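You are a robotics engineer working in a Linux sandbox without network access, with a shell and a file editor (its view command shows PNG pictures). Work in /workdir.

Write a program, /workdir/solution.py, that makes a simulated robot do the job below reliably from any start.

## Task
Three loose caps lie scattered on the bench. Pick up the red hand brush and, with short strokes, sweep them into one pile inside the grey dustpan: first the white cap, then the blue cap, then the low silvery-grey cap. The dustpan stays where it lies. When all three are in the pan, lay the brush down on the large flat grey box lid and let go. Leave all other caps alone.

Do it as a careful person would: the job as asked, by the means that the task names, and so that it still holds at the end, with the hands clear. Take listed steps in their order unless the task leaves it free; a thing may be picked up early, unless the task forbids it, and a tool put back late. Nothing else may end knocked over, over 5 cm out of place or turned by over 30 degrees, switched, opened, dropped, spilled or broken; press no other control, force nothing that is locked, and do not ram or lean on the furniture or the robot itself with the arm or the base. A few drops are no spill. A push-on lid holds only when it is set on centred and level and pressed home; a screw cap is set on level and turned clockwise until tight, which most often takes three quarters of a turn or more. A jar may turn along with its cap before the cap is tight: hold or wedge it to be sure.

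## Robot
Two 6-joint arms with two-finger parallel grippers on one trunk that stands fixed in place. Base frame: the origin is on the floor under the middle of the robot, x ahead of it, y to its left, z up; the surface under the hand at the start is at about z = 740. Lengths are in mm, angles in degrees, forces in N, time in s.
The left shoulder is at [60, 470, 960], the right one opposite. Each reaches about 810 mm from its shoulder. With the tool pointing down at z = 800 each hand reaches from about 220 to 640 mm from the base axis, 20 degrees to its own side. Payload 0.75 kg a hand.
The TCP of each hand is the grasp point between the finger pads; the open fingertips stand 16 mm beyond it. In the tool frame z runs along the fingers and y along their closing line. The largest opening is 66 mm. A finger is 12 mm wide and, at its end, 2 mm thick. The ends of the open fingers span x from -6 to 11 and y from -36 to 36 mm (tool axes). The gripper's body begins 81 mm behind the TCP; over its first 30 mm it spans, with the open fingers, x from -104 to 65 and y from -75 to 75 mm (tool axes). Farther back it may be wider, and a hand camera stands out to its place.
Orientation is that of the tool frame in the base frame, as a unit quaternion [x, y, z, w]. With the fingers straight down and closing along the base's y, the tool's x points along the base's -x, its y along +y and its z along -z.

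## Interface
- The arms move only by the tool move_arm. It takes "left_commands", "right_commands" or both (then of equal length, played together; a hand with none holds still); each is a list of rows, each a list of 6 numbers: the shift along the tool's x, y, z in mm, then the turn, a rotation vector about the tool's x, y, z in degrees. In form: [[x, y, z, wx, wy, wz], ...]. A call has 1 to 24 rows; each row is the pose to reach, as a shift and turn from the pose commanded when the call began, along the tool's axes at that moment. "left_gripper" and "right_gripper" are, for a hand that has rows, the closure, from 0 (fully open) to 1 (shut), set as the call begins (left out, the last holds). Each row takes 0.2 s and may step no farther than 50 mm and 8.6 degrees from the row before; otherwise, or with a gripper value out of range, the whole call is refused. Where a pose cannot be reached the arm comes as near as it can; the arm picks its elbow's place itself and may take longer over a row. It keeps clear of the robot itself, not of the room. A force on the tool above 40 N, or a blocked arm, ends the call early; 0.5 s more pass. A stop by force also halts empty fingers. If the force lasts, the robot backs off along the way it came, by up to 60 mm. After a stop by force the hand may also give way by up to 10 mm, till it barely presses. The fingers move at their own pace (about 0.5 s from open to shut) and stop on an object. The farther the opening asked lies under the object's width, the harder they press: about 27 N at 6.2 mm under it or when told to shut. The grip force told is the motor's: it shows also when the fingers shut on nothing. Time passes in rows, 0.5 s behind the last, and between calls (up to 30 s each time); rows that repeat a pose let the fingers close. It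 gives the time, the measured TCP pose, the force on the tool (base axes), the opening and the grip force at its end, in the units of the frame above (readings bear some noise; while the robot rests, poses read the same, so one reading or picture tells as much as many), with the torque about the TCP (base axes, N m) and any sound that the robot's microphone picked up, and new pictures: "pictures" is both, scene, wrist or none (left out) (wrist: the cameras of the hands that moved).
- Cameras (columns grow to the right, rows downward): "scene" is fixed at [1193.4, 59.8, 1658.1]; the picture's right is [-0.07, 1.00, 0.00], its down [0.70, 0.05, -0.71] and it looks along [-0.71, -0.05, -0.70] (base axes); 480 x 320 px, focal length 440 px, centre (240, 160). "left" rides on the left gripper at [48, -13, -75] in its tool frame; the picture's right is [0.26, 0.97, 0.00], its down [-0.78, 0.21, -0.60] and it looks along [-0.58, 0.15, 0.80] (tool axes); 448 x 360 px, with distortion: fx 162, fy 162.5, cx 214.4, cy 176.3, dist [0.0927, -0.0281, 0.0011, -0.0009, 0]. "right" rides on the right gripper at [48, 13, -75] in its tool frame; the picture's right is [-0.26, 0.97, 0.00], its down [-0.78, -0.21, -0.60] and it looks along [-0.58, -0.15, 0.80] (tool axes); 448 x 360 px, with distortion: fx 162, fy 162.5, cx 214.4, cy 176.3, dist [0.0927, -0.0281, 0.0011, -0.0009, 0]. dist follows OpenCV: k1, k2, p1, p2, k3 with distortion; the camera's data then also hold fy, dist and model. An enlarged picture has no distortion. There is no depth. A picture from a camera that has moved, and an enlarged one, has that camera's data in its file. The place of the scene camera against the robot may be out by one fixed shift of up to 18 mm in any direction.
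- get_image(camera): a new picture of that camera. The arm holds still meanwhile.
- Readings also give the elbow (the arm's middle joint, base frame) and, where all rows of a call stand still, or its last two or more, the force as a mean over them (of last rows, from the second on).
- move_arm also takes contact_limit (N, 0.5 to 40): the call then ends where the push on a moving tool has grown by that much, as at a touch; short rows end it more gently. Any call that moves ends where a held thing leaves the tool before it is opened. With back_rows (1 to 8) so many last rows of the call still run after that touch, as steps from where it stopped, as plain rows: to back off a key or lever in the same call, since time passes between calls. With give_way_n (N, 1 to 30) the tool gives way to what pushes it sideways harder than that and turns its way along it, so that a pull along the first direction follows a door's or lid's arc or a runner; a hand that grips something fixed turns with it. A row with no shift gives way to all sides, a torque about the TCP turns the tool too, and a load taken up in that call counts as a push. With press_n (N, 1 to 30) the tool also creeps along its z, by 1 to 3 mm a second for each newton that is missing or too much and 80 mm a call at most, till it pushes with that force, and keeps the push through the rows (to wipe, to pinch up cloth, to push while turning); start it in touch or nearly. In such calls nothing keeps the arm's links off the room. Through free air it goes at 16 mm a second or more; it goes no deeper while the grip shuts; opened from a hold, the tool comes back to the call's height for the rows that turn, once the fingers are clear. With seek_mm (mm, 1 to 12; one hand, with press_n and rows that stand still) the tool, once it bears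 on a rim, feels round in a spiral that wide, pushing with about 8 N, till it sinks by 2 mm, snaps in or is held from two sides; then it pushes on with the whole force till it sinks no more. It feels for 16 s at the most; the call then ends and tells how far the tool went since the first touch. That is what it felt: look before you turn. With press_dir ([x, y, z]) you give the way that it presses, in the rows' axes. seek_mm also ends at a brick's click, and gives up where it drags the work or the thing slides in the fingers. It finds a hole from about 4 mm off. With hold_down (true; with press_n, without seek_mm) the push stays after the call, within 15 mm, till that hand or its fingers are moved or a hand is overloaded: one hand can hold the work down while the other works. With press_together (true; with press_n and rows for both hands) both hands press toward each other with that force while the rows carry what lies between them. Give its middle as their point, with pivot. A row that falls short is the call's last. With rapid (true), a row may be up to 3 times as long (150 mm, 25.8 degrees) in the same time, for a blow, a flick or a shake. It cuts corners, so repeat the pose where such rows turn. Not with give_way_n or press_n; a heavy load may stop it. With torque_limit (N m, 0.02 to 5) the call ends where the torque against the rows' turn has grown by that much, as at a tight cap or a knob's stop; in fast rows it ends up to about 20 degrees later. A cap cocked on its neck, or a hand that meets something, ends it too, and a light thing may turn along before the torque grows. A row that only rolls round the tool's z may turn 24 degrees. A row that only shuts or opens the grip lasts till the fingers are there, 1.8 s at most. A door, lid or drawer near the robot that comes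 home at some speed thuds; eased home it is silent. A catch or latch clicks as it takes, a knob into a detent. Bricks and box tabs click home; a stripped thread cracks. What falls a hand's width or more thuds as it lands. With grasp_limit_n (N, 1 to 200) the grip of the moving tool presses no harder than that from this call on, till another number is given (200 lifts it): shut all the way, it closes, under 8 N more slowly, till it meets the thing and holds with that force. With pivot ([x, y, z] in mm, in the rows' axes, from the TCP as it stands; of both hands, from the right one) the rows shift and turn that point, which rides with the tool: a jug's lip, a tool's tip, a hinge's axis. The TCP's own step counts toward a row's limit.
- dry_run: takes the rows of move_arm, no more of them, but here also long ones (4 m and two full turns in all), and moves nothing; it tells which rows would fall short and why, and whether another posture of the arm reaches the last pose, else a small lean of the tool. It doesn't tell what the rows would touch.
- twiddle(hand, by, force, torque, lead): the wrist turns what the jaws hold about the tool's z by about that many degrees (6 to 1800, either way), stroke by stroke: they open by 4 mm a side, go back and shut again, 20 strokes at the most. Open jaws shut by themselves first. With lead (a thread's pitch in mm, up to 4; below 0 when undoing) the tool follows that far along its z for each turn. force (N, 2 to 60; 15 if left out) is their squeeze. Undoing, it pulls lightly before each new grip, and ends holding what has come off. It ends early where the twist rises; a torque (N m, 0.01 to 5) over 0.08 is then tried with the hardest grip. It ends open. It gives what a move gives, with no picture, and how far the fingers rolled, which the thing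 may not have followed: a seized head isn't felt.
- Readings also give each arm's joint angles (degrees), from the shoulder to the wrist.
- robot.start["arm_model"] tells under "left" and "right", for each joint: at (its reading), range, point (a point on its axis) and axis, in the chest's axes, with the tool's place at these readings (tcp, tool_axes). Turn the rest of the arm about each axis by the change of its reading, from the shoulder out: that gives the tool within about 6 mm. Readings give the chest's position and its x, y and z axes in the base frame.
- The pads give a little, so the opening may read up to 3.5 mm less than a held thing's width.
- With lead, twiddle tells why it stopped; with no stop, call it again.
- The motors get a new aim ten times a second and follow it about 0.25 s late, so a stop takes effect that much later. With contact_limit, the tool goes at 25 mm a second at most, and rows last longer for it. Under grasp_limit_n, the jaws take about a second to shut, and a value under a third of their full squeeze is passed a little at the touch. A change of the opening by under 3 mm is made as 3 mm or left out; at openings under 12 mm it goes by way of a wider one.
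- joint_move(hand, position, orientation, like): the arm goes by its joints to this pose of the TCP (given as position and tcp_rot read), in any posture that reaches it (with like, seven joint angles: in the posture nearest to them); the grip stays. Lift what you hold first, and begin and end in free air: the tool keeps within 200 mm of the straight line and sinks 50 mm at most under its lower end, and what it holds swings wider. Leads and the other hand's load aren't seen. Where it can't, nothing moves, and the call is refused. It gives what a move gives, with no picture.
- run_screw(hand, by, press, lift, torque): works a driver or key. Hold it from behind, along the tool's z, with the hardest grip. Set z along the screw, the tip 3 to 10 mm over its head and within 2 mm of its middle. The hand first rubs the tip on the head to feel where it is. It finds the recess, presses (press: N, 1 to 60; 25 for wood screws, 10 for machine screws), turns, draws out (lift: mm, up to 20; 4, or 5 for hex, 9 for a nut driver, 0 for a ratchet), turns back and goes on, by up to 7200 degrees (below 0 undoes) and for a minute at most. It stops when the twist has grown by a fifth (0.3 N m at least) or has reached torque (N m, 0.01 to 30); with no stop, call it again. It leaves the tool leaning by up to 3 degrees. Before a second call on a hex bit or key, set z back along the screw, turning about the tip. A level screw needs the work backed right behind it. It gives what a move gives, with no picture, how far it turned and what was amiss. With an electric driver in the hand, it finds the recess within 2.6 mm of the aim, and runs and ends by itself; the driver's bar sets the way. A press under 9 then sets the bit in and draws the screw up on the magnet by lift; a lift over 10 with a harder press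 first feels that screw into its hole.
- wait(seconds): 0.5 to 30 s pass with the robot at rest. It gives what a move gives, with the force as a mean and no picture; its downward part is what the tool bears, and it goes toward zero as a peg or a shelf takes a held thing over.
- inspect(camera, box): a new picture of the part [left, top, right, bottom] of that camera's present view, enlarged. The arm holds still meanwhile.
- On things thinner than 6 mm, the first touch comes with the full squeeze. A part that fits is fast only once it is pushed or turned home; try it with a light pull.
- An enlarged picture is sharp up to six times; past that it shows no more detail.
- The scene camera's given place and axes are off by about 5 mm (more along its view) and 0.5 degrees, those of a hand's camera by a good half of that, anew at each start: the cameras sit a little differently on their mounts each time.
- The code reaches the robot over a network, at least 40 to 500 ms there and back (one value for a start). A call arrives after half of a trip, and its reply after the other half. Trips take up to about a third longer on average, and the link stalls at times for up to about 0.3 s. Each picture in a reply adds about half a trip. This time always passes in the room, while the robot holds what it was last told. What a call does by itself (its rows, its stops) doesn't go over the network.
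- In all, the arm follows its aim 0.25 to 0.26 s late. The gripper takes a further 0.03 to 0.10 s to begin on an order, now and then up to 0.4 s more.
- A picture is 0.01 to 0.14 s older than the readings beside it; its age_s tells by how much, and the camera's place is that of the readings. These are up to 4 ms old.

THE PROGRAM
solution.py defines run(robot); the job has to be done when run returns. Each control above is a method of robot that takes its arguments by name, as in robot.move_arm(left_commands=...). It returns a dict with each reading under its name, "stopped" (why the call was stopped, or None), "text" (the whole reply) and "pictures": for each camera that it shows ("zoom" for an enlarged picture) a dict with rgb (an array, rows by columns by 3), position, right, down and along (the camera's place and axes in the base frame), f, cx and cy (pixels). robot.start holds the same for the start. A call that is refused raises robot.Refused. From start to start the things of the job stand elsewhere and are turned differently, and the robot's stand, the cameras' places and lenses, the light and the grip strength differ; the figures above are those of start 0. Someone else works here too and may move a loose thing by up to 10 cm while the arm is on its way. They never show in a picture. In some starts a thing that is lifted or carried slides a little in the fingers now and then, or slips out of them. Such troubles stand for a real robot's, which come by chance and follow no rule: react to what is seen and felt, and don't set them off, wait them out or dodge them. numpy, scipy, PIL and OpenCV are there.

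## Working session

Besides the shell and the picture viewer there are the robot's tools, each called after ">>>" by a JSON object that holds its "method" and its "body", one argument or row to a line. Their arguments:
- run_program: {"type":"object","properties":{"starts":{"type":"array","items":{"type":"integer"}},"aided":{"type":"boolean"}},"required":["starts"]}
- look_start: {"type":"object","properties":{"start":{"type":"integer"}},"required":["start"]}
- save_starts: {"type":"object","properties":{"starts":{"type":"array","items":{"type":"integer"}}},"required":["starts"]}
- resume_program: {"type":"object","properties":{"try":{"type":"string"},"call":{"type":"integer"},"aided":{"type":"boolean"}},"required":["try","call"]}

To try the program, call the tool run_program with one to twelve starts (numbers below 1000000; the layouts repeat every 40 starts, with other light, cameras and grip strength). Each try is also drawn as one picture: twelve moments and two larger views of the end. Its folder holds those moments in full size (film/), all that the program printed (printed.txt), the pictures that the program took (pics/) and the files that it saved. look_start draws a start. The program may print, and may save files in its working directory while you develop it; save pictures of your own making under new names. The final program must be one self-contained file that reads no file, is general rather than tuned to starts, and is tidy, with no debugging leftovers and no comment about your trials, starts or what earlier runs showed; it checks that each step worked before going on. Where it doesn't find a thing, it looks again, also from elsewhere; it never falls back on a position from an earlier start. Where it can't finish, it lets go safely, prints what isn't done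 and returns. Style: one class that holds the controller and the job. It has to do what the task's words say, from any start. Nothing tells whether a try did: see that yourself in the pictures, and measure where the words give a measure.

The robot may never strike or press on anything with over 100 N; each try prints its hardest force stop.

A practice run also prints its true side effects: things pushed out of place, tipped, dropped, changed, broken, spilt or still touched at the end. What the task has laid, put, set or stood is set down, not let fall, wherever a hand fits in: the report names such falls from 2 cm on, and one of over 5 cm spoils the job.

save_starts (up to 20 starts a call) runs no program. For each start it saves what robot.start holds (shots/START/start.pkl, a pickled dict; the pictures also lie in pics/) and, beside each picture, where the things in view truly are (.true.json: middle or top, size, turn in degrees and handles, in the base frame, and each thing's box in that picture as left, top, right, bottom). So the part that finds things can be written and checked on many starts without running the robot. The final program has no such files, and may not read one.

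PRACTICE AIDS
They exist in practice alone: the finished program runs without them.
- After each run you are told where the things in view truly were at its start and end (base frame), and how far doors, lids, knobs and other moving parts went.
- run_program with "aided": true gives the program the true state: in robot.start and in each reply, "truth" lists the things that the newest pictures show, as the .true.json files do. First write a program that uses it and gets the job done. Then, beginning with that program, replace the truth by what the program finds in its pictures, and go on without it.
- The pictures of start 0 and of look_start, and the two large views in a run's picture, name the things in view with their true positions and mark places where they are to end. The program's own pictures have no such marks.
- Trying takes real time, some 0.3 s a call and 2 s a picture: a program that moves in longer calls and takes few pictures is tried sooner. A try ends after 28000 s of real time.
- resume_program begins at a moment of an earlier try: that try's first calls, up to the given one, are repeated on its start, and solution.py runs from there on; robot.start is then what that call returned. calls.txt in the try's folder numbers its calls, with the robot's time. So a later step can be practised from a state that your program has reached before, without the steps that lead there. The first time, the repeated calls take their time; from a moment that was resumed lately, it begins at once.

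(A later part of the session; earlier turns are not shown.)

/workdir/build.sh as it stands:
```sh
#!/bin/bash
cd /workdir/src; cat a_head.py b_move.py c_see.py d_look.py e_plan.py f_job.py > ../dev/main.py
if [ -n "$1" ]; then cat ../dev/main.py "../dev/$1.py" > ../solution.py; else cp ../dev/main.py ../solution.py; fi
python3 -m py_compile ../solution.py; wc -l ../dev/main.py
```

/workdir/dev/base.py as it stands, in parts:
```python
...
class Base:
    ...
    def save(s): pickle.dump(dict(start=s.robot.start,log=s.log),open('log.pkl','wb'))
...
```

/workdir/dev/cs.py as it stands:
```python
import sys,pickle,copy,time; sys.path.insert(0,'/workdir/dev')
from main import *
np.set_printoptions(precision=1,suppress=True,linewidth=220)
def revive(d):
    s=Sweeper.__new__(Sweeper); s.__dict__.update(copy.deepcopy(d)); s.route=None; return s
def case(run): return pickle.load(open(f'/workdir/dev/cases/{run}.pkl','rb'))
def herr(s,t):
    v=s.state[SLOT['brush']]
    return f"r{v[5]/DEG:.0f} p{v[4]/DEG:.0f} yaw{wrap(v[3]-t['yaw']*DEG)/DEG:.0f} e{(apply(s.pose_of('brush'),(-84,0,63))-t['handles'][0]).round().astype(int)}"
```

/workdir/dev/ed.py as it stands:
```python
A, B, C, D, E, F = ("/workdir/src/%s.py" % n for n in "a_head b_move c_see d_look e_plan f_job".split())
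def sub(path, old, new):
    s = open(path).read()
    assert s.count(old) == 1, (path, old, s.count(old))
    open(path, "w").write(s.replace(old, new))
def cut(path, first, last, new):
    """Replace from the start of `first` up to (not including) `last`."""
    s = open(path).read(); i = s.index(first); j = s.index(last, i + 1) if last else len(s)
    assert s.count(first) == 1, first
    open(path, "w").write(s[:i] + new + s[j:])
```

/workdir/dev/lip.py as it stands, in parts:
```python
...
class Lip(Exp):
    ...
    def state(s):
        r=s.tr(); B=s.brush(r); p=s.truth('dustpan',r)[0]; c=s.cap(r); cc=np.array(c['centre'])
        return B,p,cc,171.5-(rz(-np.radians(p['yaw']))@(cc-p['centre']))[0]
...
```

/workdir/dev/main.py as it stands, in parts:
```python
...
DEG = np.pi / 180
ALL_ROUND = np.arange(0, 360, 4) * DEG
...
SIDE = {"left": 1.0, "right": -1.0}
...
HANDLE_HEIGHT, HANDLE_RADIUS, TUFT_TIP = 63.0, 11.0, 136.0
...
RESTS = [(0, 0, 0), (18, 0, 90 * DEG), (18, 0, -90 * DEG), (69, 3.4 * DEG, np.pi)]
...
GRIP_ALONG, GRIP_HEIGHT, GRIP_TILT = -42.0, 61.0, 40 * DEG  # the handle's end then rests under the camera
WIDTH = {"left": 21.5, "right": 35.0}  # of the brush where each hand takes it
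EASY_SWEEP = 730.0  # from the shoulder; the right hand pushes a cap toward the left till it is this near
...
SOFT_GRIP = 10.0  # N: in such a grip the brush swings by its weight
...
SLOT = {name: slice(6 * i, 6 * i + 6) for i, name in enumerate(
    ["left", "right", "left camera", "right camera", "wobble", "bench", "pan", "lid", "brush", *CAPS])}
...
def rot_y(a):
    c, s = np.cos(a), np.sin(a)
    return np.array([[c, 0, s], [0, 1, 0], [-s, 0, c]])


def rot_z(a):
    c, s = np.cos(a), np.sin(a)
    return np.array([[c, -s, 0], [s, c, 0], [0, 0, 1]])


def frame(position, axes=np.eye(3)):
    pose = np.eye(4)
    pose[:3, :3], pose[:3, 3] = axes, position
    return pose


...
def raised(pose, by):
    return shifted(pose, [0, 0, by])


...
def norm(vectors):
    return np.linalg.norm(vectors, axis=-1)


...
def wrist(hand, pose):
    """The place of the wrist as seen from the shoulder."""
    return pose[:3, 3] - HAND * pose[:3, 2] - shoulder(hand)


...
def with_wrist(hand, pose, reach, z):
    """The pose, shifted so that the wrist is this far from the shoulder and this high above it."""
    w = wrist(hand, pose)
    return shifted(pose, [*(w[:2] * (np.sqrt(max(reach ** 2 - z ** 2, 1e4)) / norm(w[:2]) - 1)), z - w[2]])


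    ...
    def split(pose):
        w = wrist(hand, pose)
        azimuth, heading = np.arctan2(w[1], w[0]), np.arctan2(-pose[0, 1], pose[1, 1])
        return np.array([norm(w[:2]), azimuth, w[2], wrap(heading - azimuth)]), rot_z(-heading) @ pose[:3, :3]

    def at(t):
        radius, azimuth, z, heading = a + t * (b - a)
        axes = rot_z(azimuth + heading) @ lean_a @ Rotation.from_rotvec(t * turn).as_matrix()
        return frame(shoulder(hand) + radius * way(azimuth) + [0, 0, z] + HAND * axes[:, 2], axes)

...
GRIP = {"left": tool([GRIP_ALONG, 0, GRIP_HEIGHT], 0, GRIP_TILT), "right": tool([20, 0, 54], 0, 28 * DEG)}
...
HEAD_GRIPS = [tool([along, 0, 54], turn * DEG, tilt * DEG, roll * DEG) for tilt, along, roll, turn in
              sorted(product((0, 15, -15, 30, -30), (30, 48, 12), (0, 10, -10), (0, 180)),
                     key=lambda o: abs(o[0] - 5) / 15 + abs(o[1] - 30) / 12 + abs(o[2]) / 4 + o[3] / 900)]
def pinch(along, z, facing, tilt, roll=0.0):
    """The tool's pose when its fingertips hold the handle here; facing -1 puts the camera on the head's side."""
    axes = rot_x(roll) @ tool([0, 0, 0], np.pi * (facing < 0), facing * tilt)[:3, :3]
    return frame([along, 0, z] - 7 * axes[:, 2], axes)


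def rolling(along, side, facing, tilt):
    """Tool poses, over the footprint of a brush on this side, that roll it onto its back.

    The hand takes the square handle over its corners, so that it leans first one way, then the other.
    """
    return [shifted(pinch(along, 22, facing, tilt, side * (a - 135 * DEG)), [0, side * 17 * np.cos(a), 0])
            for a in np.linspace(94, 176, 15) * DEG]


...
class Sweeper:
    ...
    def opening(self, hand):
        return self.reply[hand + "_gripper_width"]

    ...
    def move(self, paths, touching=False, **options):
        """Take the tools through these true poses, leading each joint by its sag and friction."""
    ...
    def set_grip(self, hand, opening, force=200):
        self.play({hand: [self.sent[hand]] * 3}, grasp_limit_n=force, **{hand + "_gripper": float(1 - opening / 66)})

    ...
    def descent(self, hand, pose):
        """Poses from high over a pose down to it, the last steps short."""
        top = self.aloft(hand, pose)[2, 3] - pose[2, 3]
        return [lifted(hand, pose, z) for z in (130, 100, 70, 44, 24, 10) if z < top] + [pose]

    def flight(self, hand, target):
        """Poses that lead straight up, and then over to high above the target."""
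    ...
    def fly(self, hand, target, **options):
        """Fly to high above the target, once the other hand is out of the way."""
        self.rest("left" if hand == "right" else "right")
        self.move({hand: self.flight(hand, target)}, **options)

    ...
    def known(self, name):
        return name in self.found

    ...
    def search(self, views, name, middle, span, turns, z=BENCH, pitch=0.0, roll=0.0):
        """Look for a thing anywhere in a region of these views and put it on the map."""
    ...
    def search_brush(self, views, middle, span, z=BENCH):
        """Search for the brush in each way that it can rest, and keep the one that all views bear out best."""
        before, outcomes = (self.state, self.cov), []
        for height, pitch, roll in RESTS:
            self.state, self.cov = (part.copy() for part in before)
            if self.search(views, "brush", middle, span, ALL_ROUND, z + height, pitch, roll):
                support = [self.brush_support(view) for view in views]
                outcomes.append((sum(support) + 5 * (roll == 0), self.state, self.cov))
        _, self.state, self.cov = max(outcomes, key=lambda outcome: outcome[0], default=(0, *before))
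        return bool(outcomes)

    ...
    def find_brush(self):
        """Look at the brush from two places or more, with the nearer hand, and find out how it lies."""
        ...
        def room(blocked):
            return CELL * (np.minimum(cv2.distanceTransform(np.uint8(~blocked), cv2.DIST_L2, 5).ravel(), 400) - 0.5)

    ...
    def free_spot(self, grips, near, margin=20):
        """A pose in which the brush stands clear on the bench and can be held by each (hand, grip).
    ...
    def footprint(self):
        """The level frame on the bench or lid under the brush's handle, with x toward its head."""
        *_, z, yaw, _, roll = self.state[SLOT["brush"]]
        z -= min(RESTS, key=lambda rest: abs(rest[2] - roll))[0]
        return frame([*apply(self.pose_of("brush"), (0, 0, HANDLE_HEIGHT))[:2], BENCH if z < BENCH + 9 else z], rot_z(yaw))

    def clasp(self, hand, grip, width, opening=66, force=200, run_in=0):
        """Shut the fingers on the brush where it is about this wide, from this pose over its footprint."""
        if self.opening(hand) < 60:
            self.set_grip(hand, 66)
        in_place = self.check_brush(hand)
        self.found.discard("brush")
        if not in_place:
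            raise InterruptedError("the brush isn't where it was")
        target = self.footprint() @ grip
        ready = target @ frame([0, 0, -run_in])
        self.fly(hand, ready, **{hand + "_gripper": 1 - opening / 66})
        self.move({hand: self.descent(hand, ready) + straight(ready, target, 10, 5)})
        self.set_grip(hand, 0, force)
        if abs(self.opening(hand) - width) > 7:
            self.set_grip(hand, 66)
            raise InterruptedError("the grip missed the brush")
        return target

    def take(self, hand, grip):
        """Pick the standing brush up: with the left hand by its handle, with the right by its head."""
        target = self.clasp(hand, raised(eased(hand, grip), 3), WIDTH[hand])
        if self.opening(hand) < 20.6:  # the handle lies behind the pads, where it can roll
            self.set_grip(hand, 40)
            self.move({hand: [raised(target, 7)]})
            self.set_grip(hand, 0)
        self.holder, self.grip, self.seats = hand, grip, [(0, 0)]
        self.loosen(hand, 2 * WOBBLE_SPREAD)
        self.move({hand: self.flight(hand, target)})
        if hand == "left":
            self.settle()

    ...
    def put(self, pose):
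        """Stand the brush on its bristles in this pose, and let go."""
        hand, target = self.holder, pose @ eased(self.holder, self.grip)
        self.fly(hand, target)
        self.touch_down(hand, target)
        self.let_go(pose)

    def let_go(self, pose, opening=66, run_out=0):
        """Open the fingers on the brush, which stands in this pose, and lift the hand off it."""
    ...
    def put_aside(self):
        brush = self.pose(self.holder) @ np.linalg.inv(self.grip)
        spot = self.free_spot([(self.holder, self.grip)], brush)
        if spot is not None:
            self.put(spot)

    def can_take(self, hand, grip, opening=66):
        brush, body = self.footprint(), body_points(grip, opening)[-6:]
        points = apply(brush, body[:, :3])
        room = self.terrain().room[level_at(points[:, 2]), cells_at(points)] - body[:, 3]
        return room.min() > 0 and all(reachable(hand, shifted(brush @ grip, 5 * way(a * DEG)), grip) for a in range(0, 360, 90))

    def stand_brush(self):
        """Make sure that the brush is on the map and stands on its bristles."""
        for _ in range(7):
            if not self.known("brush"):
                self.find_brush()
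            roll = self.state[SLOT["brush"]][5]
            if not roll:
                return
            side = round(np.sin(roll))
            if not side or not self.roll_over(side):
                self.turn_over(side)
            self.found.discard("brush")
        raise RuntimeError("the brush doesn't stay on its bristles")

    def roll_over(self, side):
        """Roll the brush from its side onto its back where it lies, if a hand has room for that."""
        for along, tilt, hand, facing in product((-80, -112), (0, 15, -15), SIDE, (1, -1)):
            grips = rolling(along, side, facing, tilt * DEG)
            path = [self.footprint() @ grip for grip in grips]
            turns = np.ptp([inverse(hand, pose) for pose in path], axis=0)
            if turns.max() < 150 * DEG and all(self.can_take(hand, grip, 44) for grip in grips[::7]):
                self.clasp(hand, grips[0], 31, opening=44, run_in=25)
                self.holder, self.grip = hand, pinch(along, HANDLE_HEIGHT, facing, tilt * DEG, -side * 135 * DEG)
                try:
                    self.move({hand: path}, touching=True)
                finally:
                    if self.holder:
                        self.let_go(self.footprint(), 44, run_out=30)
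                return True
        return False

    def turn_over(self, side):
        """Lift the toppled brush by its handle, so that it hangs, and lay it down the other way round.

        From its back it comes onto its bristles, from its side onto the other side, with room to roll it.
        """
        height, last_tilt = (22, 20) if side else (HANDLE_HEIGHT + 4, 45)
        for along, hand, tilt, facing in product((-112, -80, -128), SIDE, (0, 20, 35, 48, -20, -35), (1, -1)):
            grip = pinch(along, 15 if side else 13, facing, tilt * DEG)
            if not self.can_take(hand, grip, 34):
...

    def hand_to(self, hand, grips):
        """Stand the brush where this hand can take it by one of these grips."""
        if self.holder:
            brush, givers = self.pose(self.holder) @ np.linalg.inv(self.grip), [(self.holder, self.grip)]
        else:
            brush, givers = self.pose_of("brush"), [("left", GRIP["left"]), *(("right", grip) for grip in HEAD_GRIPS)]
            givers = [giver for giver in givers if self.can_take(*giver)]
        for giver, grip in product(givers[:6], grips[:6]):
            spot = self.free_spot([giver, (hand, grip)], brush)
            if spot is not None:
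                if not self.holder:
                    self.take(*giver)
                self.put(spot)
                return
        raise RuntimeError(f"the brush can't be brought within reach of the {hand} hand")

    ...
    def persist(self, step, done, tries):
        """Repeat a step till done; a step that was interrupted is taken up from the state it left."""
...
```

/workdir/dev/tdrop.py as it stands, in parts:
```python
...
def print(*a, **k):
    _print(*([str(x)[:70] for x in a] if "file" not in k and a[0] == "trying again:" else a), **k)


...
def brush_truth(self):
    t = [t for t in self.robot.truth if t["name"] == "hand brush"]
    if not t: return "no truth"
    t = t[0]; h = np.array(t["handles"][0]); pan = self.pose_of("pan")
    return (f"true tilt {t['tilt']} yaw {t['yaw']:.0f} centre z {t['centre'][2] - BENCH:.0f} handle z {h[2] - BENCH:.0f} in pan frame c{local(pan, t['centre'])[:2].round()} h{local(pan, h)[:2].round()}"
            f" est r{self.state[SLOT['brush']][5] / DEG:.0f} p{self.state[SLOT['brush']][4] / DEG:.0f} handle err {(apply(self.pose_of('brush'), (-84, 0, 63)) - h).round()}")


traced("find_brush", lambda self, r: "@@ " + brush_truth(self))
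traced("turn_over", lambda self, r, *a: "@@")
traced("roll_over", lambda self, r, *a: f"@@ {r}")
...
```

```bash
cd /workdir; cat > /tmp/e2.py <<'E'
import sys; sys.path.insert(0,'/workdir/dev')
from ed import *
sub(C,'''        for height, pitch, roll in RESTS:
            self.state, self.cov = (part.copy() for part in before)
            if self.search(views, "brush", middle, span, ALL_ROUND, z + height, pitch, roll):''','''        for (height, pitch, roll), turns in product(RESTS, np.split(ALL_ROUND, 2)):
            self.state, self.cov = (part.copy() for part in before)
            if self.search(views, "brush", middle, span, turns, z + height, pitch, roll):''')
sub(C,'''"""Search for the brush in each way that it can rest, and keep the one that all views bear out best."""''',
 '''"""Search for the brush in each way that it can rest and point; keep what all views bear out best."""''')
sub(A,'''np.linspace(94, 176, 15) * DEG]''','''np.linspace(94, 162, 15) * DEG]''')
sub(A,'''WIDTH = {"left": 21.5, "right": 35.0}  # of the brush where each hand takes it''',
 '''WIDTH = {"left": 21.5, "right": 35.7}  # of the brush where each hand takes it''')
sub(F,'''        if abs(self.opening(hand) - width) > 7:''','''        if not width - 7 < self.opening(hand) < 42:''')
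sub(F,'''"""Shut the fingers on the brush where it is about this wide, from this pose over its footprint."""''',
 '''"""Shut the fingers on the brush where it is at least this wide, from this pose over its footprint."""''')
sub(F,'''        if self.opening(hand) < 20.6:  # the handle lies behind the pads, where it can roll
            self.set_grip(hand, 40)
            self.move({hand: [raised(target, 7)]})''','''        if self.opening(hand) < WIDTH[hand] - 0.8:  # the brush lies behind the pads, where it can roll
            self.set_grip(hand, WIDTH[hand] + 18)
            self.move({hand: [raised(target, 6)]})''')
sub(F,'''self.clasp(hand, grips[0], 31, opening=44, run_in=25)''','''self.clasp(hand, grips[0], WIDTH["left"], opening=44, run_in=25)''')
cut(F,'''    def stand_brush(self):''','''    def roll_over(''','''    def stand_brush(self):
        """Make sure that the brush is on the map and stands on its bristles."""
        rolled = False
        for _ in range(7):
            if not self.known("brush"):
                self.find_brush()
            roll = self.state[SLOT["brush"]][5]
            if not roll:
                return
            rolled = roll != np.pi and not rolled and self.roll_over(np.sign(roll))
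            if not rolled:
                self.hang_and_lay()
            self.found.discard("brush")
        raise RuntimeError("the brush doesn't stay on its bristles")

''')
cut(F,'''    def turn_over(self, side):''','''    def hand_to(''','''    def plan_laying(self):
        """A hand, its pinch on the lying brush's handle and on the hanging brush, a spot, and the way down to it."""
        roll = self.state[SLOT["brush"]][5]
        side, flip = round(np.sin(roll)), -1 if roll else 1
        z, height, last_tilt = (15, 22, 20) if side else (13 if roll else HANDLE_HEIGHT - 3, HANDLE_HEIGHT + 4, 45)
        near = self.footprint() @ frame([0, 0, 0], rot_z(np.pi * (flip < 0)))
        for along, hand, facing in product((-112, -80, -128), SIDE, (1, -1)):
            grips = [pinch(along, z, facing, tilt * DEG) for tilt in (0, 20, 35, 48, -20, -35, -50)]
            grip = next((grip for grip in grips if self.can_take(hand, grip, 34)), None)
            if grip is None:
                continue
            arc = [(rot_y(pitch) @ [along - TUFT_TIP, 0, height], tilt)
                   for pitch, tilt in np.linspace((68, 45), (0, last_tilt), 16) * DEG]
            laying = [pinch(TUFT_TIP + at[0], at[2], flip * facing, tilt) for at, tilt in arc]
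            uses = [rolling(-80, -side, f, 0)[::7] for f in (1, -1)] if side else [[GRIP[hand]], [HEAD_GRIPS[0]]]
            for use in uses:
                spot = self.free_spot([(hand, pose) for pose in laying[::15] + use], near, 80 if side else 40)
                if spot is not None:
                    return Record(hand=hand, grip=grip, hanging=pinch(along, HANDLE_HEIGHT, flip * facing, 90 * DEG),
                                  upright=pinch(along, z, facing, 0), spot=spot, path=[spot @ pose for pose in laying])
        raise RuntimeError("no hand reaches the brush")

    def hang_and_lay(self):
        """Lift the brush by its handle, so that it hangs, and lay it down where there is room.

        From its back or its bristles it comes onto its bristles, from its side onto the other side.
        """
        plan = self.plan_laying()
        hand = plan.hand
        start = self.clasp(hand, plan.grip, WIDTH["left"], opening=44, force=SOFT_GRIP)
        self.holder, self.grip = hand, plan.hanging
        upright = self.footprint() @ plan.upright

        def carry():
            reach = np.clip(norm(wrist(hand, start)), 380, 480)
            self.move({hand: self.flight(hand, with_wrist(hand, upright, reach, 0))})
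            self.set_grip(hand, 0)
            self.fly(hand, plan.path[0])
            self.move({hand: self.descent(hand, plan.path[0]) + plan.path}, touching=True)
            self.let_go(plan.spot, 44)

        self.persist(carry, lambda: not self.holder, 4)
        self.found.discard("brush")

''')
sub(F,'''                self.put(spot)
                return
        raise RuntimeError(f"the brush can't be brought within reach of the {hand} hand")''','''                self.put(spot)
                return
        if self.holder:
            raise RuntimeError(f"the brush can't be brought within reach of the {hand} hand")
        self.hang_and_lay()''')
sub(F,'''                self.hang_and_lay()
            self.found.discard("brush")
        raise''','''                self.hang_and_lay()
        raise''')
sub(F,'''                        self.let_go(self.footprint(), 44, run_out=30)
                return True''','''                        self.let_go(self.footprint(), 44, run_out=30)
                self.found.discard("brush")
                return True''')
E
python3 /tmp/e2.py; sed -i 's/traced("turn_over"/traced("hang_and_lay"/' dev/tdrop.py; ./build.sh tdrop; cd dev; cat > t_plan2.py <<'E'
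from cs import *
for run in sys.argv[1:]:
    for q in case(run)['searches'][-1:]:
        s=revive(q['me']); t=time.time(); ok=s.search_brush(q['views'],*q['args']); t1=time.time()
        try: p=s.plan_laying(); o=f"{p.hand} {p.spot[:2,3]} yaw {np.arctan2(p.spot[1,0],p.spot[0,0])/DEG:.0f}"
        except RuntimeError as e: o=e
        print(run,ok,herr(s,q['truth']),o,f"{t1-t:.0f}s {time.time()-t1:.0f}s")
E
OMP_NUM_THREADS=1 python3 t_plan2.py 064_start320 064_start322 064_start323 064_start326 064_start328 057_start157
```

```text
1716 ../dev/main.py
064_start320 True r-90 p0 yaw-3 e[ 9  1 -9] no hand reaches the brush 1s 5s
064_start322 True r90 p-0 yaw4 e[11 -5  4] left [340.  40.] yaw -105 2s 0s
064_start323 True r0 p2 yaw-0 e[ 1 -2  4] left [440.  60.] yaw -15 2s 0s
064_start326 True r-90 p-1 yaw5 e[-3 -6 -3] no hand reaches the brush 2s 3s
064_start328 True r180 p4 yaw-0 e[6 1 1] left [460.  80.] yaw -90 1s 0s
057_start157 True r180 p3 yaw-5 e[ 0  3 -4] left [320. 280.] yaw -90 2s 0s
```

```bash
cd /workdir; cat > /tmp/e3.py <<'E'
import sys; sys.path.insert(0,'/workdir/dev')
from ed import *
sub(F,'''                                  upright=pinch(along, z, facing, 0), spot=spot, path=[spot @ pose for pose in laying])''',
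'''                                  upright=pinch(along, z, facing, 0), spot=spot, opening=44 if side else 66,
                                  path=[spot @ pose for pose in laying])''')
sub(F,'''self.let_go(plan.spot, 44)''','''self.let_go(plan.spot, plan.opening)''')
E
python3 /tmp/e3.py; ./build.sh tdrop
```

```text
1717 ../dev/main.py
```

>>> {"method": "run_program", "body": {
  "starts": [322,323,328,329,332,333,334,335],
  "aided": true
}}

```text
start 322: the program ran to its end; ended at 845 s after 333 calls; force stops 0; side effects: hand brush is still touched; picture: runs/065_start322/film.png
truly, at the start (base frame, mm): hand brush middle [279.0, -293.0, 779.0], turned 63.0 degrees; ribbed cap middle [568.0, -47.0, 753.0], turned 175.0 degrees; dustpan middle [627.0, 219.0, 772.0], turned 151.0 degrees; ribbed cap middle [390.0, -55.0, 753.0], turned -3.0 degrees; short-shot cap middle [231.0, 39.0, 748.0], turned -165.0 degrees; packing box lid middle [555.0, -273.0, 749.0], turned -88.0 degrees
truly, at the end (base frame, mm): hand brush middle [519.0, 59.0, 897.0], turned 10.0 degrees; ribbed cap middle [568.0, -47.0, 753.0], turned 175.0 degrees; dustpan middle [622.0, 214.0, 772.0], turned 153.0 degrees; short-shot cap middle [231.0, 39.0, 748.0], turned -165.0 degrees; packing box lid middle [555.0, -273.0, 749.0], turned -88.0 degrees; left bench drawer middle [333.0, 100.0, 616.0], slid to 0.0 (shut 0.0, open 360.0); marker pen middle [490.0, -700.0, 749.0], turned -70.0 degrees
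truly, parts that move: left bench drawer slides from 0 (shut) to 360 (open) mm: 0 at the start, 0 to 0 on the way, 0 at the end; right bench drawer slides from 0 (shut) to 360 (open) mm: 0 at the start, 0 to 0 on the way, 0 at the end; mould cleaner spray button slides from 0 (shut) to 3 (open) mm: -0 at the start, -0 to -0 on the way, -0 at the end
trying again: the brush left the hand
recovered 5 of 5
calls 333 swept 0 laid False wall 702

start 323: the program ran to its end; ended at 276 s after 106 calls; force stops 0; side effects: none; picture: runs/065_start323/film.png
truly, at the start (base frame, mm): hand brush middle [240.0, -185.0, 779.0], turned -80.0 degrees; ribbed cap middle [566.0, -104.0, 753.0], turned 4.0 degrees; dustpan middle [425.0, 294.0, 772.0], turned -91.0 degrees; ribbed cap middle [337.0, -46.0, 753.0], turned 156.0 degrees; short-shot cap middle [269.0, 49.0, 748.0], turned -76.0 degrees; packing box lid middle [540.0, -340.0, 749.0], turned -90.0 degrees
truly, at the end (base frame, mm): hand brush middle [320.0, 166.0, 773.0], turned -88.0 degrees; ribbed cap middle [564.0, -95.0, 769.0], turned -55.0 degrees; dustpan middle [380.0, 297.0, 772.0], turned -89.0 degrees; ribbed cap middle [322.0, -47.0, 753.0], turned 163.0 degrees; short-shot cap middle [257.0, 43.0, 748.0], turned -80.0 degrees; packing box lid middle [540.0, -340.0, 749.0], turned -90.0 degrees; marker pen middle [440.0, -700.0, 749.0], turned -70.0 degrees; sponge middle [540.0, -690.0, 756.0]
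truly, parts that move: mould cleaner spray button slides from 0 (shut) to 3 (open) mm: -0 at the start, -0 to -0 on the way, -0 at the end
failed: no hand reaches the brush
recovered 1 of 2
calls 106 swept 0 laid False wall 214

start 328: the program ran to its end; ended at 102 s after 36 calls; force stops 0; side effects: hand brush was dropped, not set down; picture: runs/065_start328/film.png
truly, at the start (base frame, mm): hand brush middle [288.0, -254.0, 779.0], turned -80.0 degrees; ribbed cap middle [618.0, 60.0, 753.0], turned -141.0 degrees; dustpan middle [520.0, 330.0, 772.0], turned -120.0 degrees; ribbed cap middle [354.0, 56.0, 753.0], turned -39.0 degrees; short-shot cap middle [249.0, 148.0, 748.0], turned -145.0 degrees; packing box lid middle [537.0, -287.0, 749.0], turned -89.0 degrees
truly, at the end (base frame, mm): hand brush middle [235.0, 410.0, 770.0], turned -93.0 degrees; ribbed cap middle [618.0, 60.0, 753.0], turned -141.0 degrees; dustpan middle [521.0, 330.0, 772.0], turned -120.0 degrees; ribbed cap middle [354.0, 56.0, 753.0], turned -39.0 degrees; short-shot cap middle [249.0, 148.0, 748.0], turned -145.0 degrees; packing box lid middle [537.0, -287.0, 749.0], turned -89.0 degrees; marker pen middle [440.0, -600.0, 749.0], turned -70.0 degrees; sponge middle [540.0, -590.0, 756.0]
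truly, parts that move: mould release spray button slides from 0 (shut) to 3 (open) mm: -0 at the start, -0 to -0 on the way, -0 at the end; mould cleaner spray button slides from 0 (shut) to 3 (open) mm: -0 at the start, -0 to -0 on the way, -0 at the end
failed: no hand reaches the brush
recovered 0 of 1
calls 36 swept 0 laid False wall 84

start 329: the program ran to its end; ended at 217 s after 77 calls; force stops 0; side effects: none; picture: runs/065_start329/film.png
truly, at the start (base frame, mm): hand brush middle [307.0, -247.0, 779.0], turned 63.0 degrees; ribbed cap middle [596.0, -68.0, 753.0], turned -67.0 degrees; dustpan middle [627.0, 233.0, 772.0], turned 171.0 degrees; ribbed cap middle [411.0, -36.0, 753.0], turned -29.0 degrees; short-shot cap middle [246.0, 30.0, 748.0], turned -53.0 degrees; packing box lid middle [590.0, -340.0, 749.0], turned -90.0 degrees; mould cleaner spray button middle [850.0, -245.0, 929.0], slid to -0.0 (shut 0.0, open 3.0)
truly, at the end (base frame, mm): hand brush middle [661.0, 125.0, 828.0], turned 1.0 degrees; ribbed cap middle [596.0, -68.0, 753.0], turned -67.0 degrees; dustpan middle [628.0, 233.0, 772.0], turned 171.0 degrees; ribbed cap middle [411.0, -36.0, 753.0], turned -29.0 degrees; short-shot cap middle [246.0, 30.0, 748.0], turned -53.0 degrees; packing box lid middle [590.0, -340.0, 749.0], turned -90.0 degrees; marker pen middle [490.0, -700.0, 749.0], turned -70.0 degrees
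truly, parts that move: mould cleaner spray button slides from 0 (shut) to 3 (open) mm: -0 at the start, -0 to -0 on the way, -0 at the end; right bench drawer slides from 0 (shut) to 360 (open) mm: 0 at the start, 0 to 0 on the way, 0 at the end
failed: no hand reaches the brush
recovered 2 of 3
calls 77 swept 0 laid False wall 163

start 332: the program ran to its end; ended at 582 s after 212 calls; force stops 1, the hardest at 40 N; side effects: dustpan was pushed out of place; hand brush is still touched; picture: runs/065_start332/film.png
truly, at the start (base frame, mm): hand brush middle [280.0, -231.0, 779.0], turned 87.0 degrees; ribbed cap middle [572.0, -49.0, 753.0], turned -113.0 degrees; dustpan middle [599.0, 289.0, 772.0], turned -129.0 degrees; ribbed cap middle [397.0, 16.0, 753.0], turned 35.0 degrees; short-shot cap middle [298.0, 108.0, 748.0], turned -88.0 degrees; packing box lid middle [557.0, -312.0, 749.0], turned -88.0 degrees; left bench drawer middle [333.0, 150.0, 616.0], slid to 0.0 (shut 0.0, open 360.0)
truly, at the end (base frame, mm): hand brush middle [297.0, 331.0, 896.0], turned -91.0 degrees; ribbed cap middle [572.0, -49.0, 753.0], turned -113.0 degrees; dustpan middle [545.0, 335.0, 772.0], turned -143.0 degrees; ribbed cap middle [397.0, 16.0, 753.0], turned 35.0 degrees; short-shot cap middle [298.0, 108.0, 748.0], turned -88.0 degrees; packing box lid middle [557.0, -312.0, 749.0], turned -88.0 degrees; marker pen middle [490.0, -650.0, 749.0], turned -70.0 degrees; sponge middle [590.0, -640.0, 756.0]
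truly, parts that move: left bench drawer slides from 0 (shut) to 360 (open) mm: 0 at the start, 0 to 0 on the way, 0 at the end; right bench drawer slides from 0 (shut) to 360 (open) mm: 0 at the start, 0 to 0 on the way, 0 at the end; mould cleaner spray button slides from 0 (shut) to 3 (open) mm: -0 at the start, -0 to -0 on the way, -0 at the end
trying again: the brush isn't where it was
trying again: the brush left the hand
trying again: stopped in row 8 (left hand): the force on the tool passed its limit a
trying again: the brush isn't where it was
trying again: the brush isn't where it was
trying again: the brush left the hand
recovered 5 of 5
calls 212 swept 0 laid False wall 393

start 333: the program ran to its end; ended at 332 s after 119 calls; force stops 0; side effects: hand brush on the floor; hand brush was dropped, not set down; picture: runs/065_start333/film.png
truly, at the start (base frame, mm): hand brush middle [305.0, -335.0, 779.0], turned 44.0 degrees; ribbed cap middle [558.0, -62.0, 753.0], turned 141.0 degrees; dustpan middle [657.0, 264.0, 772.0], turned 101.0 degrees; ribbed cap middle [381.0, 7.0, 753.0], turned -102.0 degrees; short-shot cap middle [278.0, 104.0, 748.0], turned -67.0 degrees; packing box lid middle [565.0, -340.0, 749.0], turned -90.0 degrees
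truly, at the end (base frame, mm): hand brush middle [474.0, 615.0, 18.0], turned -129.0 degrees; ribbed cap middle [558.0, -62.0, 753.0], turned 141.0 degrees; dustpan middle [656.0, 254.0, 772.0], turned 105.0 degrees; ribbed cap middle [381.0, 7.0, 753.0], turned -102.0 degrees; short-shot cap middle [278.0, 104.0, 748.0], turned -67.0 degrees; packing box lid middle [565.0, -340.0, 749.0], turned -90.0 degrees; marker pen middle [490.0, -650.0, 749.0], turned -70.0 degrees; sponge middle [590.0, -640.0, 756.0]; mould release spray button middle [835.0, -565.0, 929.0], slid to -0.0 (shut 0.0, open 3.0)
truly, parts that move: right bench drawer slides from 0 (shut) to 360 (open) mm: 0 at the start, 0 to 0 on the way, 0 at the end; mould cleaner spray button slides from 0 (shut) to 3 (open) mm: -0 at the start, -0 to -0 on the way, -0 at the end; left bench drawer slides from 0 (shut) to 360 (open) mm: 0 at the start, 0 to 0 on the way, 0 at the end; mould release spray button slides from 0 (shut) to 3 (open) mm: -0 at the start, -0 to -0 on the way, -0 at the end; power off button slides from 0 (shut) to 3 (open) mm: -0 at the start, -0 to -0 on the way, -0 at the end; emergency stop button slides from 0 (shut) to 6 (open) mm: 0 at the start, 0 to 0 on the way, 0 at the end
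trying again: the brush left the hand
failed: not found: brush
recovered 2 of 3
calls 119 swept 0 laid False wall 252

start 334: the program ran to its end; ended at 831 s after 304 calls; force stops 0; side effects: hand brush is still touched; picture: runs/065_start334/film.png
truly, at the start (base frame, mm): hand brush middle [468.0, -232.0, 779.0], turned 86.0 degrees; ribbed cap middle [704.0, 195.0, 753.0], turned -164.0 degrees; dustpan middle [620.0, 456.0, 772.0], turned 171.0 degrees; ribbed cap middle [450.0, 160.0, 753.0], turned -90.0 degrees; short-shot cap middle [271.0, 232.0, 748.0], turned -119.0 degrees; packing box lid middle [640.0, -140.0, 749.0], turned -90.0 degrees; right bench drawer middle [383.0, -250.0, 616.0], slid to 0.0 (shut 0.0, open 360.0); left bench drawer middle [383.0, 300.0, 616.0], slid to 0.0 (shut 0.0, open 360.0)
truly, at the end (base frame, mm): hand brush middle [336.0, 339.0, 895.0], turned 90.0 degrees; ribbed cap middle [704.0, 195.0, 753.0], turned -164.0 degrees; dustpan middle [633.0, 466.0, 772.0], turned 164.0 degrees; ribbed cap middle [450.0, 160.0, 753.0], turned -90.0 degrees; short-shot cap middle [264.0, 160.0, 748.0], turned 153.0 degrees; packing box lid middle [640.0, -140.0, 749.0], turned -90.0 degrees; left bench drawer middle [383.0, 300.0, 616.0], slid to 0.0 (shut 0.0, open 360.0); marker pen middle [540.0, -500.0, 749.0], turned -70.0 degrees
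truly, parts that move: right bench drawer slides from 0 (shut) to 360 (open) mm: 0 at the start, 0 to 0 on the way, 0 at the end; left bench drawer slides from 0 (shut) to 360 (open) mm: 0 at the start, 0 to 0 on the way, 0 at the end; mould cleaner spray button slides from 0 (shut) to 3 (open) mm: -0 at the start, -0 to -0 on the way, -0 at the end
trying again: the brush left the hand
trying again: the brush isn't where it was
recovered 5 of 5
calls 304 swept 0 laid False wall 673

start 335: the program ran to its end; ended at 108 s after 35 calls; force stops 0; side effects: none; picture: runs/065_start335/film.png
truly, at the start (base frame, mm): hand brush middle [277.0, -456.0, 779.0], turned 77.0 degrees; ribbed cap middle [618.0, -53.0, 753.0], turned -43.0 degrees; dustpan middle [593.0, 197.0, 772.0], turned 159.0 degrees; ribbed cap middle [413.0, -63.0, 753.0], turned -178.0 degrees; short-shot cap middle [346.0, 17.0, 748.0], turned -176.0 degrees; packing box lid middle [590.0, -390.0, 749.0], turned -90.0 degrees
truly, at the end (base frame, mm): hand brush middle [514.0, 263.0, 762.0], turned -5.0 degrees; ribbed cap middle [618.0, -53.0, 753.0], turned -43.0 degrees; dustpan middle [594.0, 197.0, 772.0], turned 158.0 degrees; ribbed cap middle [413.0, -63.0, 753.0], turned -178.0 degrees; short-shot cap middle [346.0, 17.0, 748.0], turned -176.0 degrees; packing box lid middle [590.0, -390.0, 749.0], turned -90.0 degrees; marker pen middle [490.0, -750.0, 749.0], turned -70.0 degrees
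truly, parts that move: mould cleaner spray button slides from 0 (shut) to 3 (open) mm: -0 at the start, -0 to -0 on the way, -0 at the end; right bench drawer slides from 0 (shut) to 360 (open) mm: 0 at the start, 0 to 0 on the way, 0 at the end
failed: no hand reaches the brush
recovered 0 of 1
calls 35 swept 0 laid False wall 91
```

```bash
cd /workdir/runs; for d in 065_start323 065_start328 065_start329 065_start332 065_start335; do echo $d; grep "@@\|STOPPED\|raised" $d/log.txt | grep -v "clasp @@ right" | sed -e 's/centre z/cz/; s/handle z/hz/; s/in pan frame//; s/handle err/e/; s/true //' | cut -c1-150; done; python3 - <<'E'
from PIL import Image
import glob
fs=[f'/workdir/runs/065_start{n}/film.png' for n in (323,329,335)]
M=Image.new('RGB',(1800,400))
for i,f in enumerate(fs): M.paste(Image.open(f).crop((20,600,620,1000)),(i%3*600,i//3*400))
M.save('/workdir/pics/z.png')
E
```

```text
065_start323
[29 78s] clasp @@ left w 21.6 tilt 0 yaw -89 cz 39 hz 63  c[-277.  114.] h[-193.  117.] est r0 p2 e [ 0. -5.  2.]
@@ DROP 33 [54. 14.]
[36 93s] find_brush @@ tilt 88 yaw -122 cz 23 hz 19  c[100.   8.] h[161. -56.] est r-90 p1 e [ -4. -11.   3.]
[36 93s] roll_over @@ False
[41 108s] clasp @@ left w 22.4 tilt 88 yaw -123 cz 23 hz 19  c[99.  6.] h[160. -58.] est r-90 p1 e [-4. -6.  5.]
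[49 128s] hang_and_lay @@
[51 134s] find_brush @@ tilt 90 yaw -49 cz 18 hz 18  c[-135.   -7.] h[-88.  69.] est r90 p1 e [-1. -6.  1.]
[56 148s] clasp @@ left w 30.4 tilt 90 yaw -49 cz 18 hz 17  c[-137.   -6.] h[-91.  70.] est r90 p0 e [ 0. -2.  2.]
[62 158s] roll_over @@ True
[66 172s] find_brush @@ tilt 177 yaw -49 cz 30 hz 11  c[-169.   24.] h[-106.   82.] est r180 p4 e [ 0. -4.  1.]
[72 192s] clasp @@ left w 22.1 tilt 177 yaw -49 cz 30 hz 11  c[-171.   24.] h[-108.   84.] est r180 p2 e [-0. -1. -0.]
[80 213s] hang_and_lay @@
[82 221s] find_brush @@ tilt 0 yaw -90 cz 39 hz 63  c[-115.  -29.] h[-30. -26.] est r0 p2 e [-1. -2.  2.]
[86 231s] clasp @@ left w 21.6 tilt 0 yaw -89 cz 39 hz 63  c[-115.  -28.] h[-30. -23.] est r0 p2 e [ 1. -2.  2.]
@@ DROP 90 [ 45. -14.]
[93 246s] find_brush @@ tilt 90 yaw -92 cz 26 hz 30  c[48. 68.] h[132.  92.] est r90 p0 e [-12. -12. -11.]
[98 260s] clasp @@ left w 27.6 tilt 89 yaw -91 cz 25 hz 27  c[48. 71.] h[133.  97.] est r90 p2 e [-2. -2. -4.]
[104 270s] roll_over @@ True
[106 276s] find_brush @@ tilt 175 yaw -88 cz 33 hz 16  c[41. 97.] h[128. 101.] est r180 p4 e [ 0. -2. -2.]
[106 276s] hang_and_lay raised no hand reaches the brush
@@ FAILED no hand reaches the brush
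065_start328
[28 79s] clasp @@ left w 21.9 tilt 2 yaw -87 cz 39 hz 63  c[-352.  -52.] h[-281.   -7.] est r0 p1 e [12. -3.  1.]
@@ DROP 33 [157. 188.]
[36 102s] find_brush @@ tilt 177 yaw -93 cz 30 hz 11  c[ 94. 290.] h[171. 329.] est r180 p3 e [ 2.  3. -1.]
[36 102s] hang_and_lay raised no hand reaches the brush
@@ FAILED no hand reaches the brush
065_start329
[30 90s] clasp @@ left w 21.4 tilt 0 yaw -89 cz 39 hz 63  c[ -52. -414.] h[ -68. -330.] est r0 p2 e [-0. -7.  1.]
@@ DROP 34 [-43.  34.]
[37 109s] find_brush @@ tilt 177 yaw -61 cz 30 hz 11  c[-150.    0.] h[-205.   68.] est r180 p3 e [ 5. -4. -1.]
[42 124s] clasp @@ left w 22.0 tilt 177 yaw -61 cz 30 hz 11  c[-151.    0.] h[-206.   67.] est r180 p3 e [ 6. -2. -0.]
[50 144s] hang_and_lay @@
[53 153s] find_brush @@ tilt 0 yaw 76 cz 39 hz 63  c[-96. -43.] h[-101. -127.] est r0 p2 e [ 4. -1.  2.]
[57 165s] clasp @@ left w 21.4 tilt 0 yaw 76 cz 39 hz 63  c[-96. -42.] h[-102. -127.] est r0 p2 e [ 5. -0.  2.]
@@ DROP 61 [117. -84.]
[64 182s] find_brush @@ tilt 0 yaw 18 cz 43 hz 68  c[ 76. -96.] h[   2. -137.] est r0 p3 e [ 4. -3.  3.]
[69 198s] clasp @@ left w 21.4 tilt 0 yaw 18 cz 43 hz 68  c[ 77. -96.] h[   4. -137.] est r0 p3 e [ 3. -2.  3.]
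@@ DROP 73 [ 213. -102.]
[77 217s] find_brush @@ tilt 23 yaw 1 cz 88 hz 143  c[218. -96.] h[ 150. -111.] est r90 p0 e [  60. -122. -125.]
[77 217s] roll_over @@ False
[77 217s] hang_and_lay raised no hand reaches the brush
@@ FAILED no hand reaches the brush
065_start332
[30 89s] clasp @@ left w 21.4 tilt 1 yaw -106 cz 39 hz 63  c[-311.  -57.] h[-233.  -23.] est r0 p1 e [-1. -0.  1.]
@@ DROP 34 [  27. -166.]
[37 107s] find_brush @@ tilt 159 yaw 6 cz 34 hz 15  c[   4. -103.] h[-52. -36.] est r-90 p2 e [-0. -0.  5.]
[37 107s] roll_over @@ False
[39 113s] clasp raised the brush isn't where it was
[39 113s] hang_and_lay raised the brush isn't where it was
[41 117s] find_brush @@ tilt 159 yaw 6 cz 34 hz 15  c[   4. -102.] h[-52. -35.] est r180 p3 e [ 4. -2. -3.]
[45 132s] clasp @@ left w 26.2 tilt 161 yaw 7 cz 34 hz 15  c[   2. -103.] h[-54. -39.] est r180 p3 e [ 4.  1. -2.]
   STOPPED 46 stopped in row 5 (left hand): the held thing left 
[46 134s] hang_and_lay @@
[48 141s] find_brush @@ tilt 166 yaw 3 cz 33 hz 14  c[  -2. -103.] h[-55. -35.] est r180 p3 e [ 4. -1. -2.]
[53 155s] clasp @@ left w 24.1 tilt 167 yaw 2 cz 33 hz 14  c[  -2. -103.] h[-55. -35.] est r180 p3 e [ 3. -1. -2.]
[61 176s] hang_and_lay @@
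[63 183s] find_brush @@ tilt 0 yaw -103 cz 39 hz 63  c[ 15. 176.] h[ 84. 227.] est r0 p2 e [ 2. -2.  4.]
[67 194s] clasp @@ left w 21.8 tilt 0 yaw -102 cz 39 hz 63  c[ 14. 178.] h[ 82. 229.] est r0 p3 e [ 4. -2.  4.]
@@ DROP 71 [165. -47.]
[74 207s] find_brush @@ tilt 81 yaw -85 cz 42 hz 58  c[144.  32.] h[174. 113.] est r90 p3 e [ -1. -29. -35.]
[74 207s] roll_over @@ False
   STOPPED 78 stopped in row 8 (left hand): the force on the too
[78 223s] clasp raised stopped in row 8 (left hand): the force 
[78 223s] hang_and_lay raised stopped in row 8 (left hand): the force 
[80 229s] find_brush @@ tilt 84 yaw -86 cz 42 hz 57  c[146.  31.] h[176. 112.] est r180 p4 e [ 18.  15. -45.]
[84 244s] clasp raised the brush isn't where it was
[84 244s] hang_and_lay raised the brush isn't where it was
[86 248s] find_brush @@ tilt 84 yaw -86 cz 42 hz 57  c[146.  32.] h[177. 112.] est r0 p-0 e [-0.  2.  5.]
[90 259s] clasp @@ left w 23.4 tilt 84 yaw -84 cz 43 hz 58  c[143.  34.] h[169. 117.] est r0 p-0 e [9. 4. 4.]
@@ DROP 94 [ 121. -122.]
[97 274s] find_brush @@ tilt 177 yaw 9 cz 30 hz 11  c[  43. -209.] h[ -31. -165.] est r180 p4 e [30.  3.  1.]
[100 284s] clasp raised the brush isn't where it was
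[100 284s] hang_and_lay raised the brush isn't where it was
[102 288s] find_brush @@ tilt 177 yaw 9 cz 30 hz 11  c[  47. -213.] h[ -27. -171.] est r180 p3 e [ 4. -1. -1.]
[106 300s] clasp @@ left w 22.1 tilt 177 yaw 10 cz 30 hz 11  c[  46. -215.] h[ -28. -174.] est r180 p3 e [ 3.  3. -0.]
   STOPPED 107 stopped in row 7 (left hand): the held thing left 
[107 303s] hang_and_lay @@
[109 310s] find_brush @@ tilt 177 yaw 9 cz 30 hz 11  c[  46. -217.] h[ -29. -175.] est r180 p3 e [ 2. -1. -0.]
[114 323s] clasp @@ left w 22.1 tilt 177 yaw 9 cz 31 hz 11  c[  45. -217.] h[ -30. -176.] est r180 p3 e [ 3.  0. -0.]
[122 346s] hang_and_lay @@
[124 355s] find_brush @@ tilt 0 yaw -75 cz 39 hz 63  c[ -66. -124.] h[-33. -46.] est r0 p1 e [ 3. -0.  3.]
[128 368s] clasp @@ left w 21.6 tilt 0 yaw -75 cz 39 hz 63  c[ -65. -124.] h[-32. -46.] est r0 p2 e [ 3. -1.  3.]
@@ DROP 132 [161. -36.]
[135 385s] find_brush @@ tilt 90 yaw 7 cz 22 hz 23  c[64. 23.] h[ 4. 86.] est r-90 p1 e [ 6.  1. -0.]
[140 401s] clasp @@ left w 29.1 tilt 91 yaw 7 cz 24 hz 24  c[65. 23.] h[ 5. 88.] est r-90 p1 e [ 5. -0. -1.]
[146 413s] roll_over @@ True
[149 425s] find_brush @@ tilt 176 yaw 4 cz 36 hz 18  c[83. 55.] h[ 11. 103.] est r90 p1 e [4. 4. 2.]
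[154 440s] clasp @@ left w 22.6 tilt 176 yaw 3 cz 36 hz 18  c[85. 57.] h[ 13. 106.] est r90 p1 e [5. 1. 2.]
[162 462s] hang_and_lay @@
[164 468s] find_brush @@ tilt 0 yaw -30 cz 39 hz 63  c[ -38. -174.] h[-70. -95.] est r0 p2 e [ 3. -2.  4.]
[170 483s] clasp @@ left w 21.4 tilt 0 yaw -31 cz 39 hz 63  c[ -38. -173.] h[-69. -95.] est r0 p2 e [ 2. -4.  3.]
@@ DROP 174 [197.  48.]
[177 498s] find_brush @@ tilt 90 yaw 38 cz 26 hz 28  c[ 37. 101.] h[-48. 125.] est r-90 p2 e [ 3.  2. -2.]
[182 510s] clasp @@ left w 28.2 tilt 90 yaw 38 cz 26 hz 28  c[ 37. 102.] h[-48. 126.] est r-90 p3 e [ 3.  3. -0.]
[188 522s] roll_over @@ True
[190 528s] find_brush @@ tilt 177 yaw 35 cz 34 hz 14  c[ 29. 136.] h[-57. 139.] est r180 p3 e [ 4.  0. -2.]
[195 542s] clasp @@ left w 21.9 tilt 177 yaw 34 cz 33 hz 14  c[ 28. 137.] h[-57. 141.] est r180 p3 e [ 6. -3. -2.]
[203 560s] hang_and_lay @@
[205 567s] find_brush @@ tilt 0 yaw -89 cz 39 hz 63  c[-36. 149.] h[ 14. 217.] est r0 p2 e [ 4. -2.  4.]
[209 577s] clasp @@ left w 21.6 tilt 1 yaw -88 cz 39 hz 63  c[-39. 150.] h[ 11. 219.] est r0 p2 e [ 8. -1.  3.]
065_start335
[28 89s] clasp @@ left w 21.8 tilt 2 yaw -88 cz 39 hz 63  c[  43. -414.] h[   9. -336.] est r0 p2 e [ 5. -4.  1.]
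@@ DROP 32 [184.  40.]
[35 108s] find_brush @@ tilt 90 yaw -5 cz 22 hz 23  c[72. 32.] h[-17.  30.] est r180 p3 e [199. -18. -13.]
[35 108s] hang_and_lay raised no hand reaches the brush
@@ FAILED no hand reaches the brush
```

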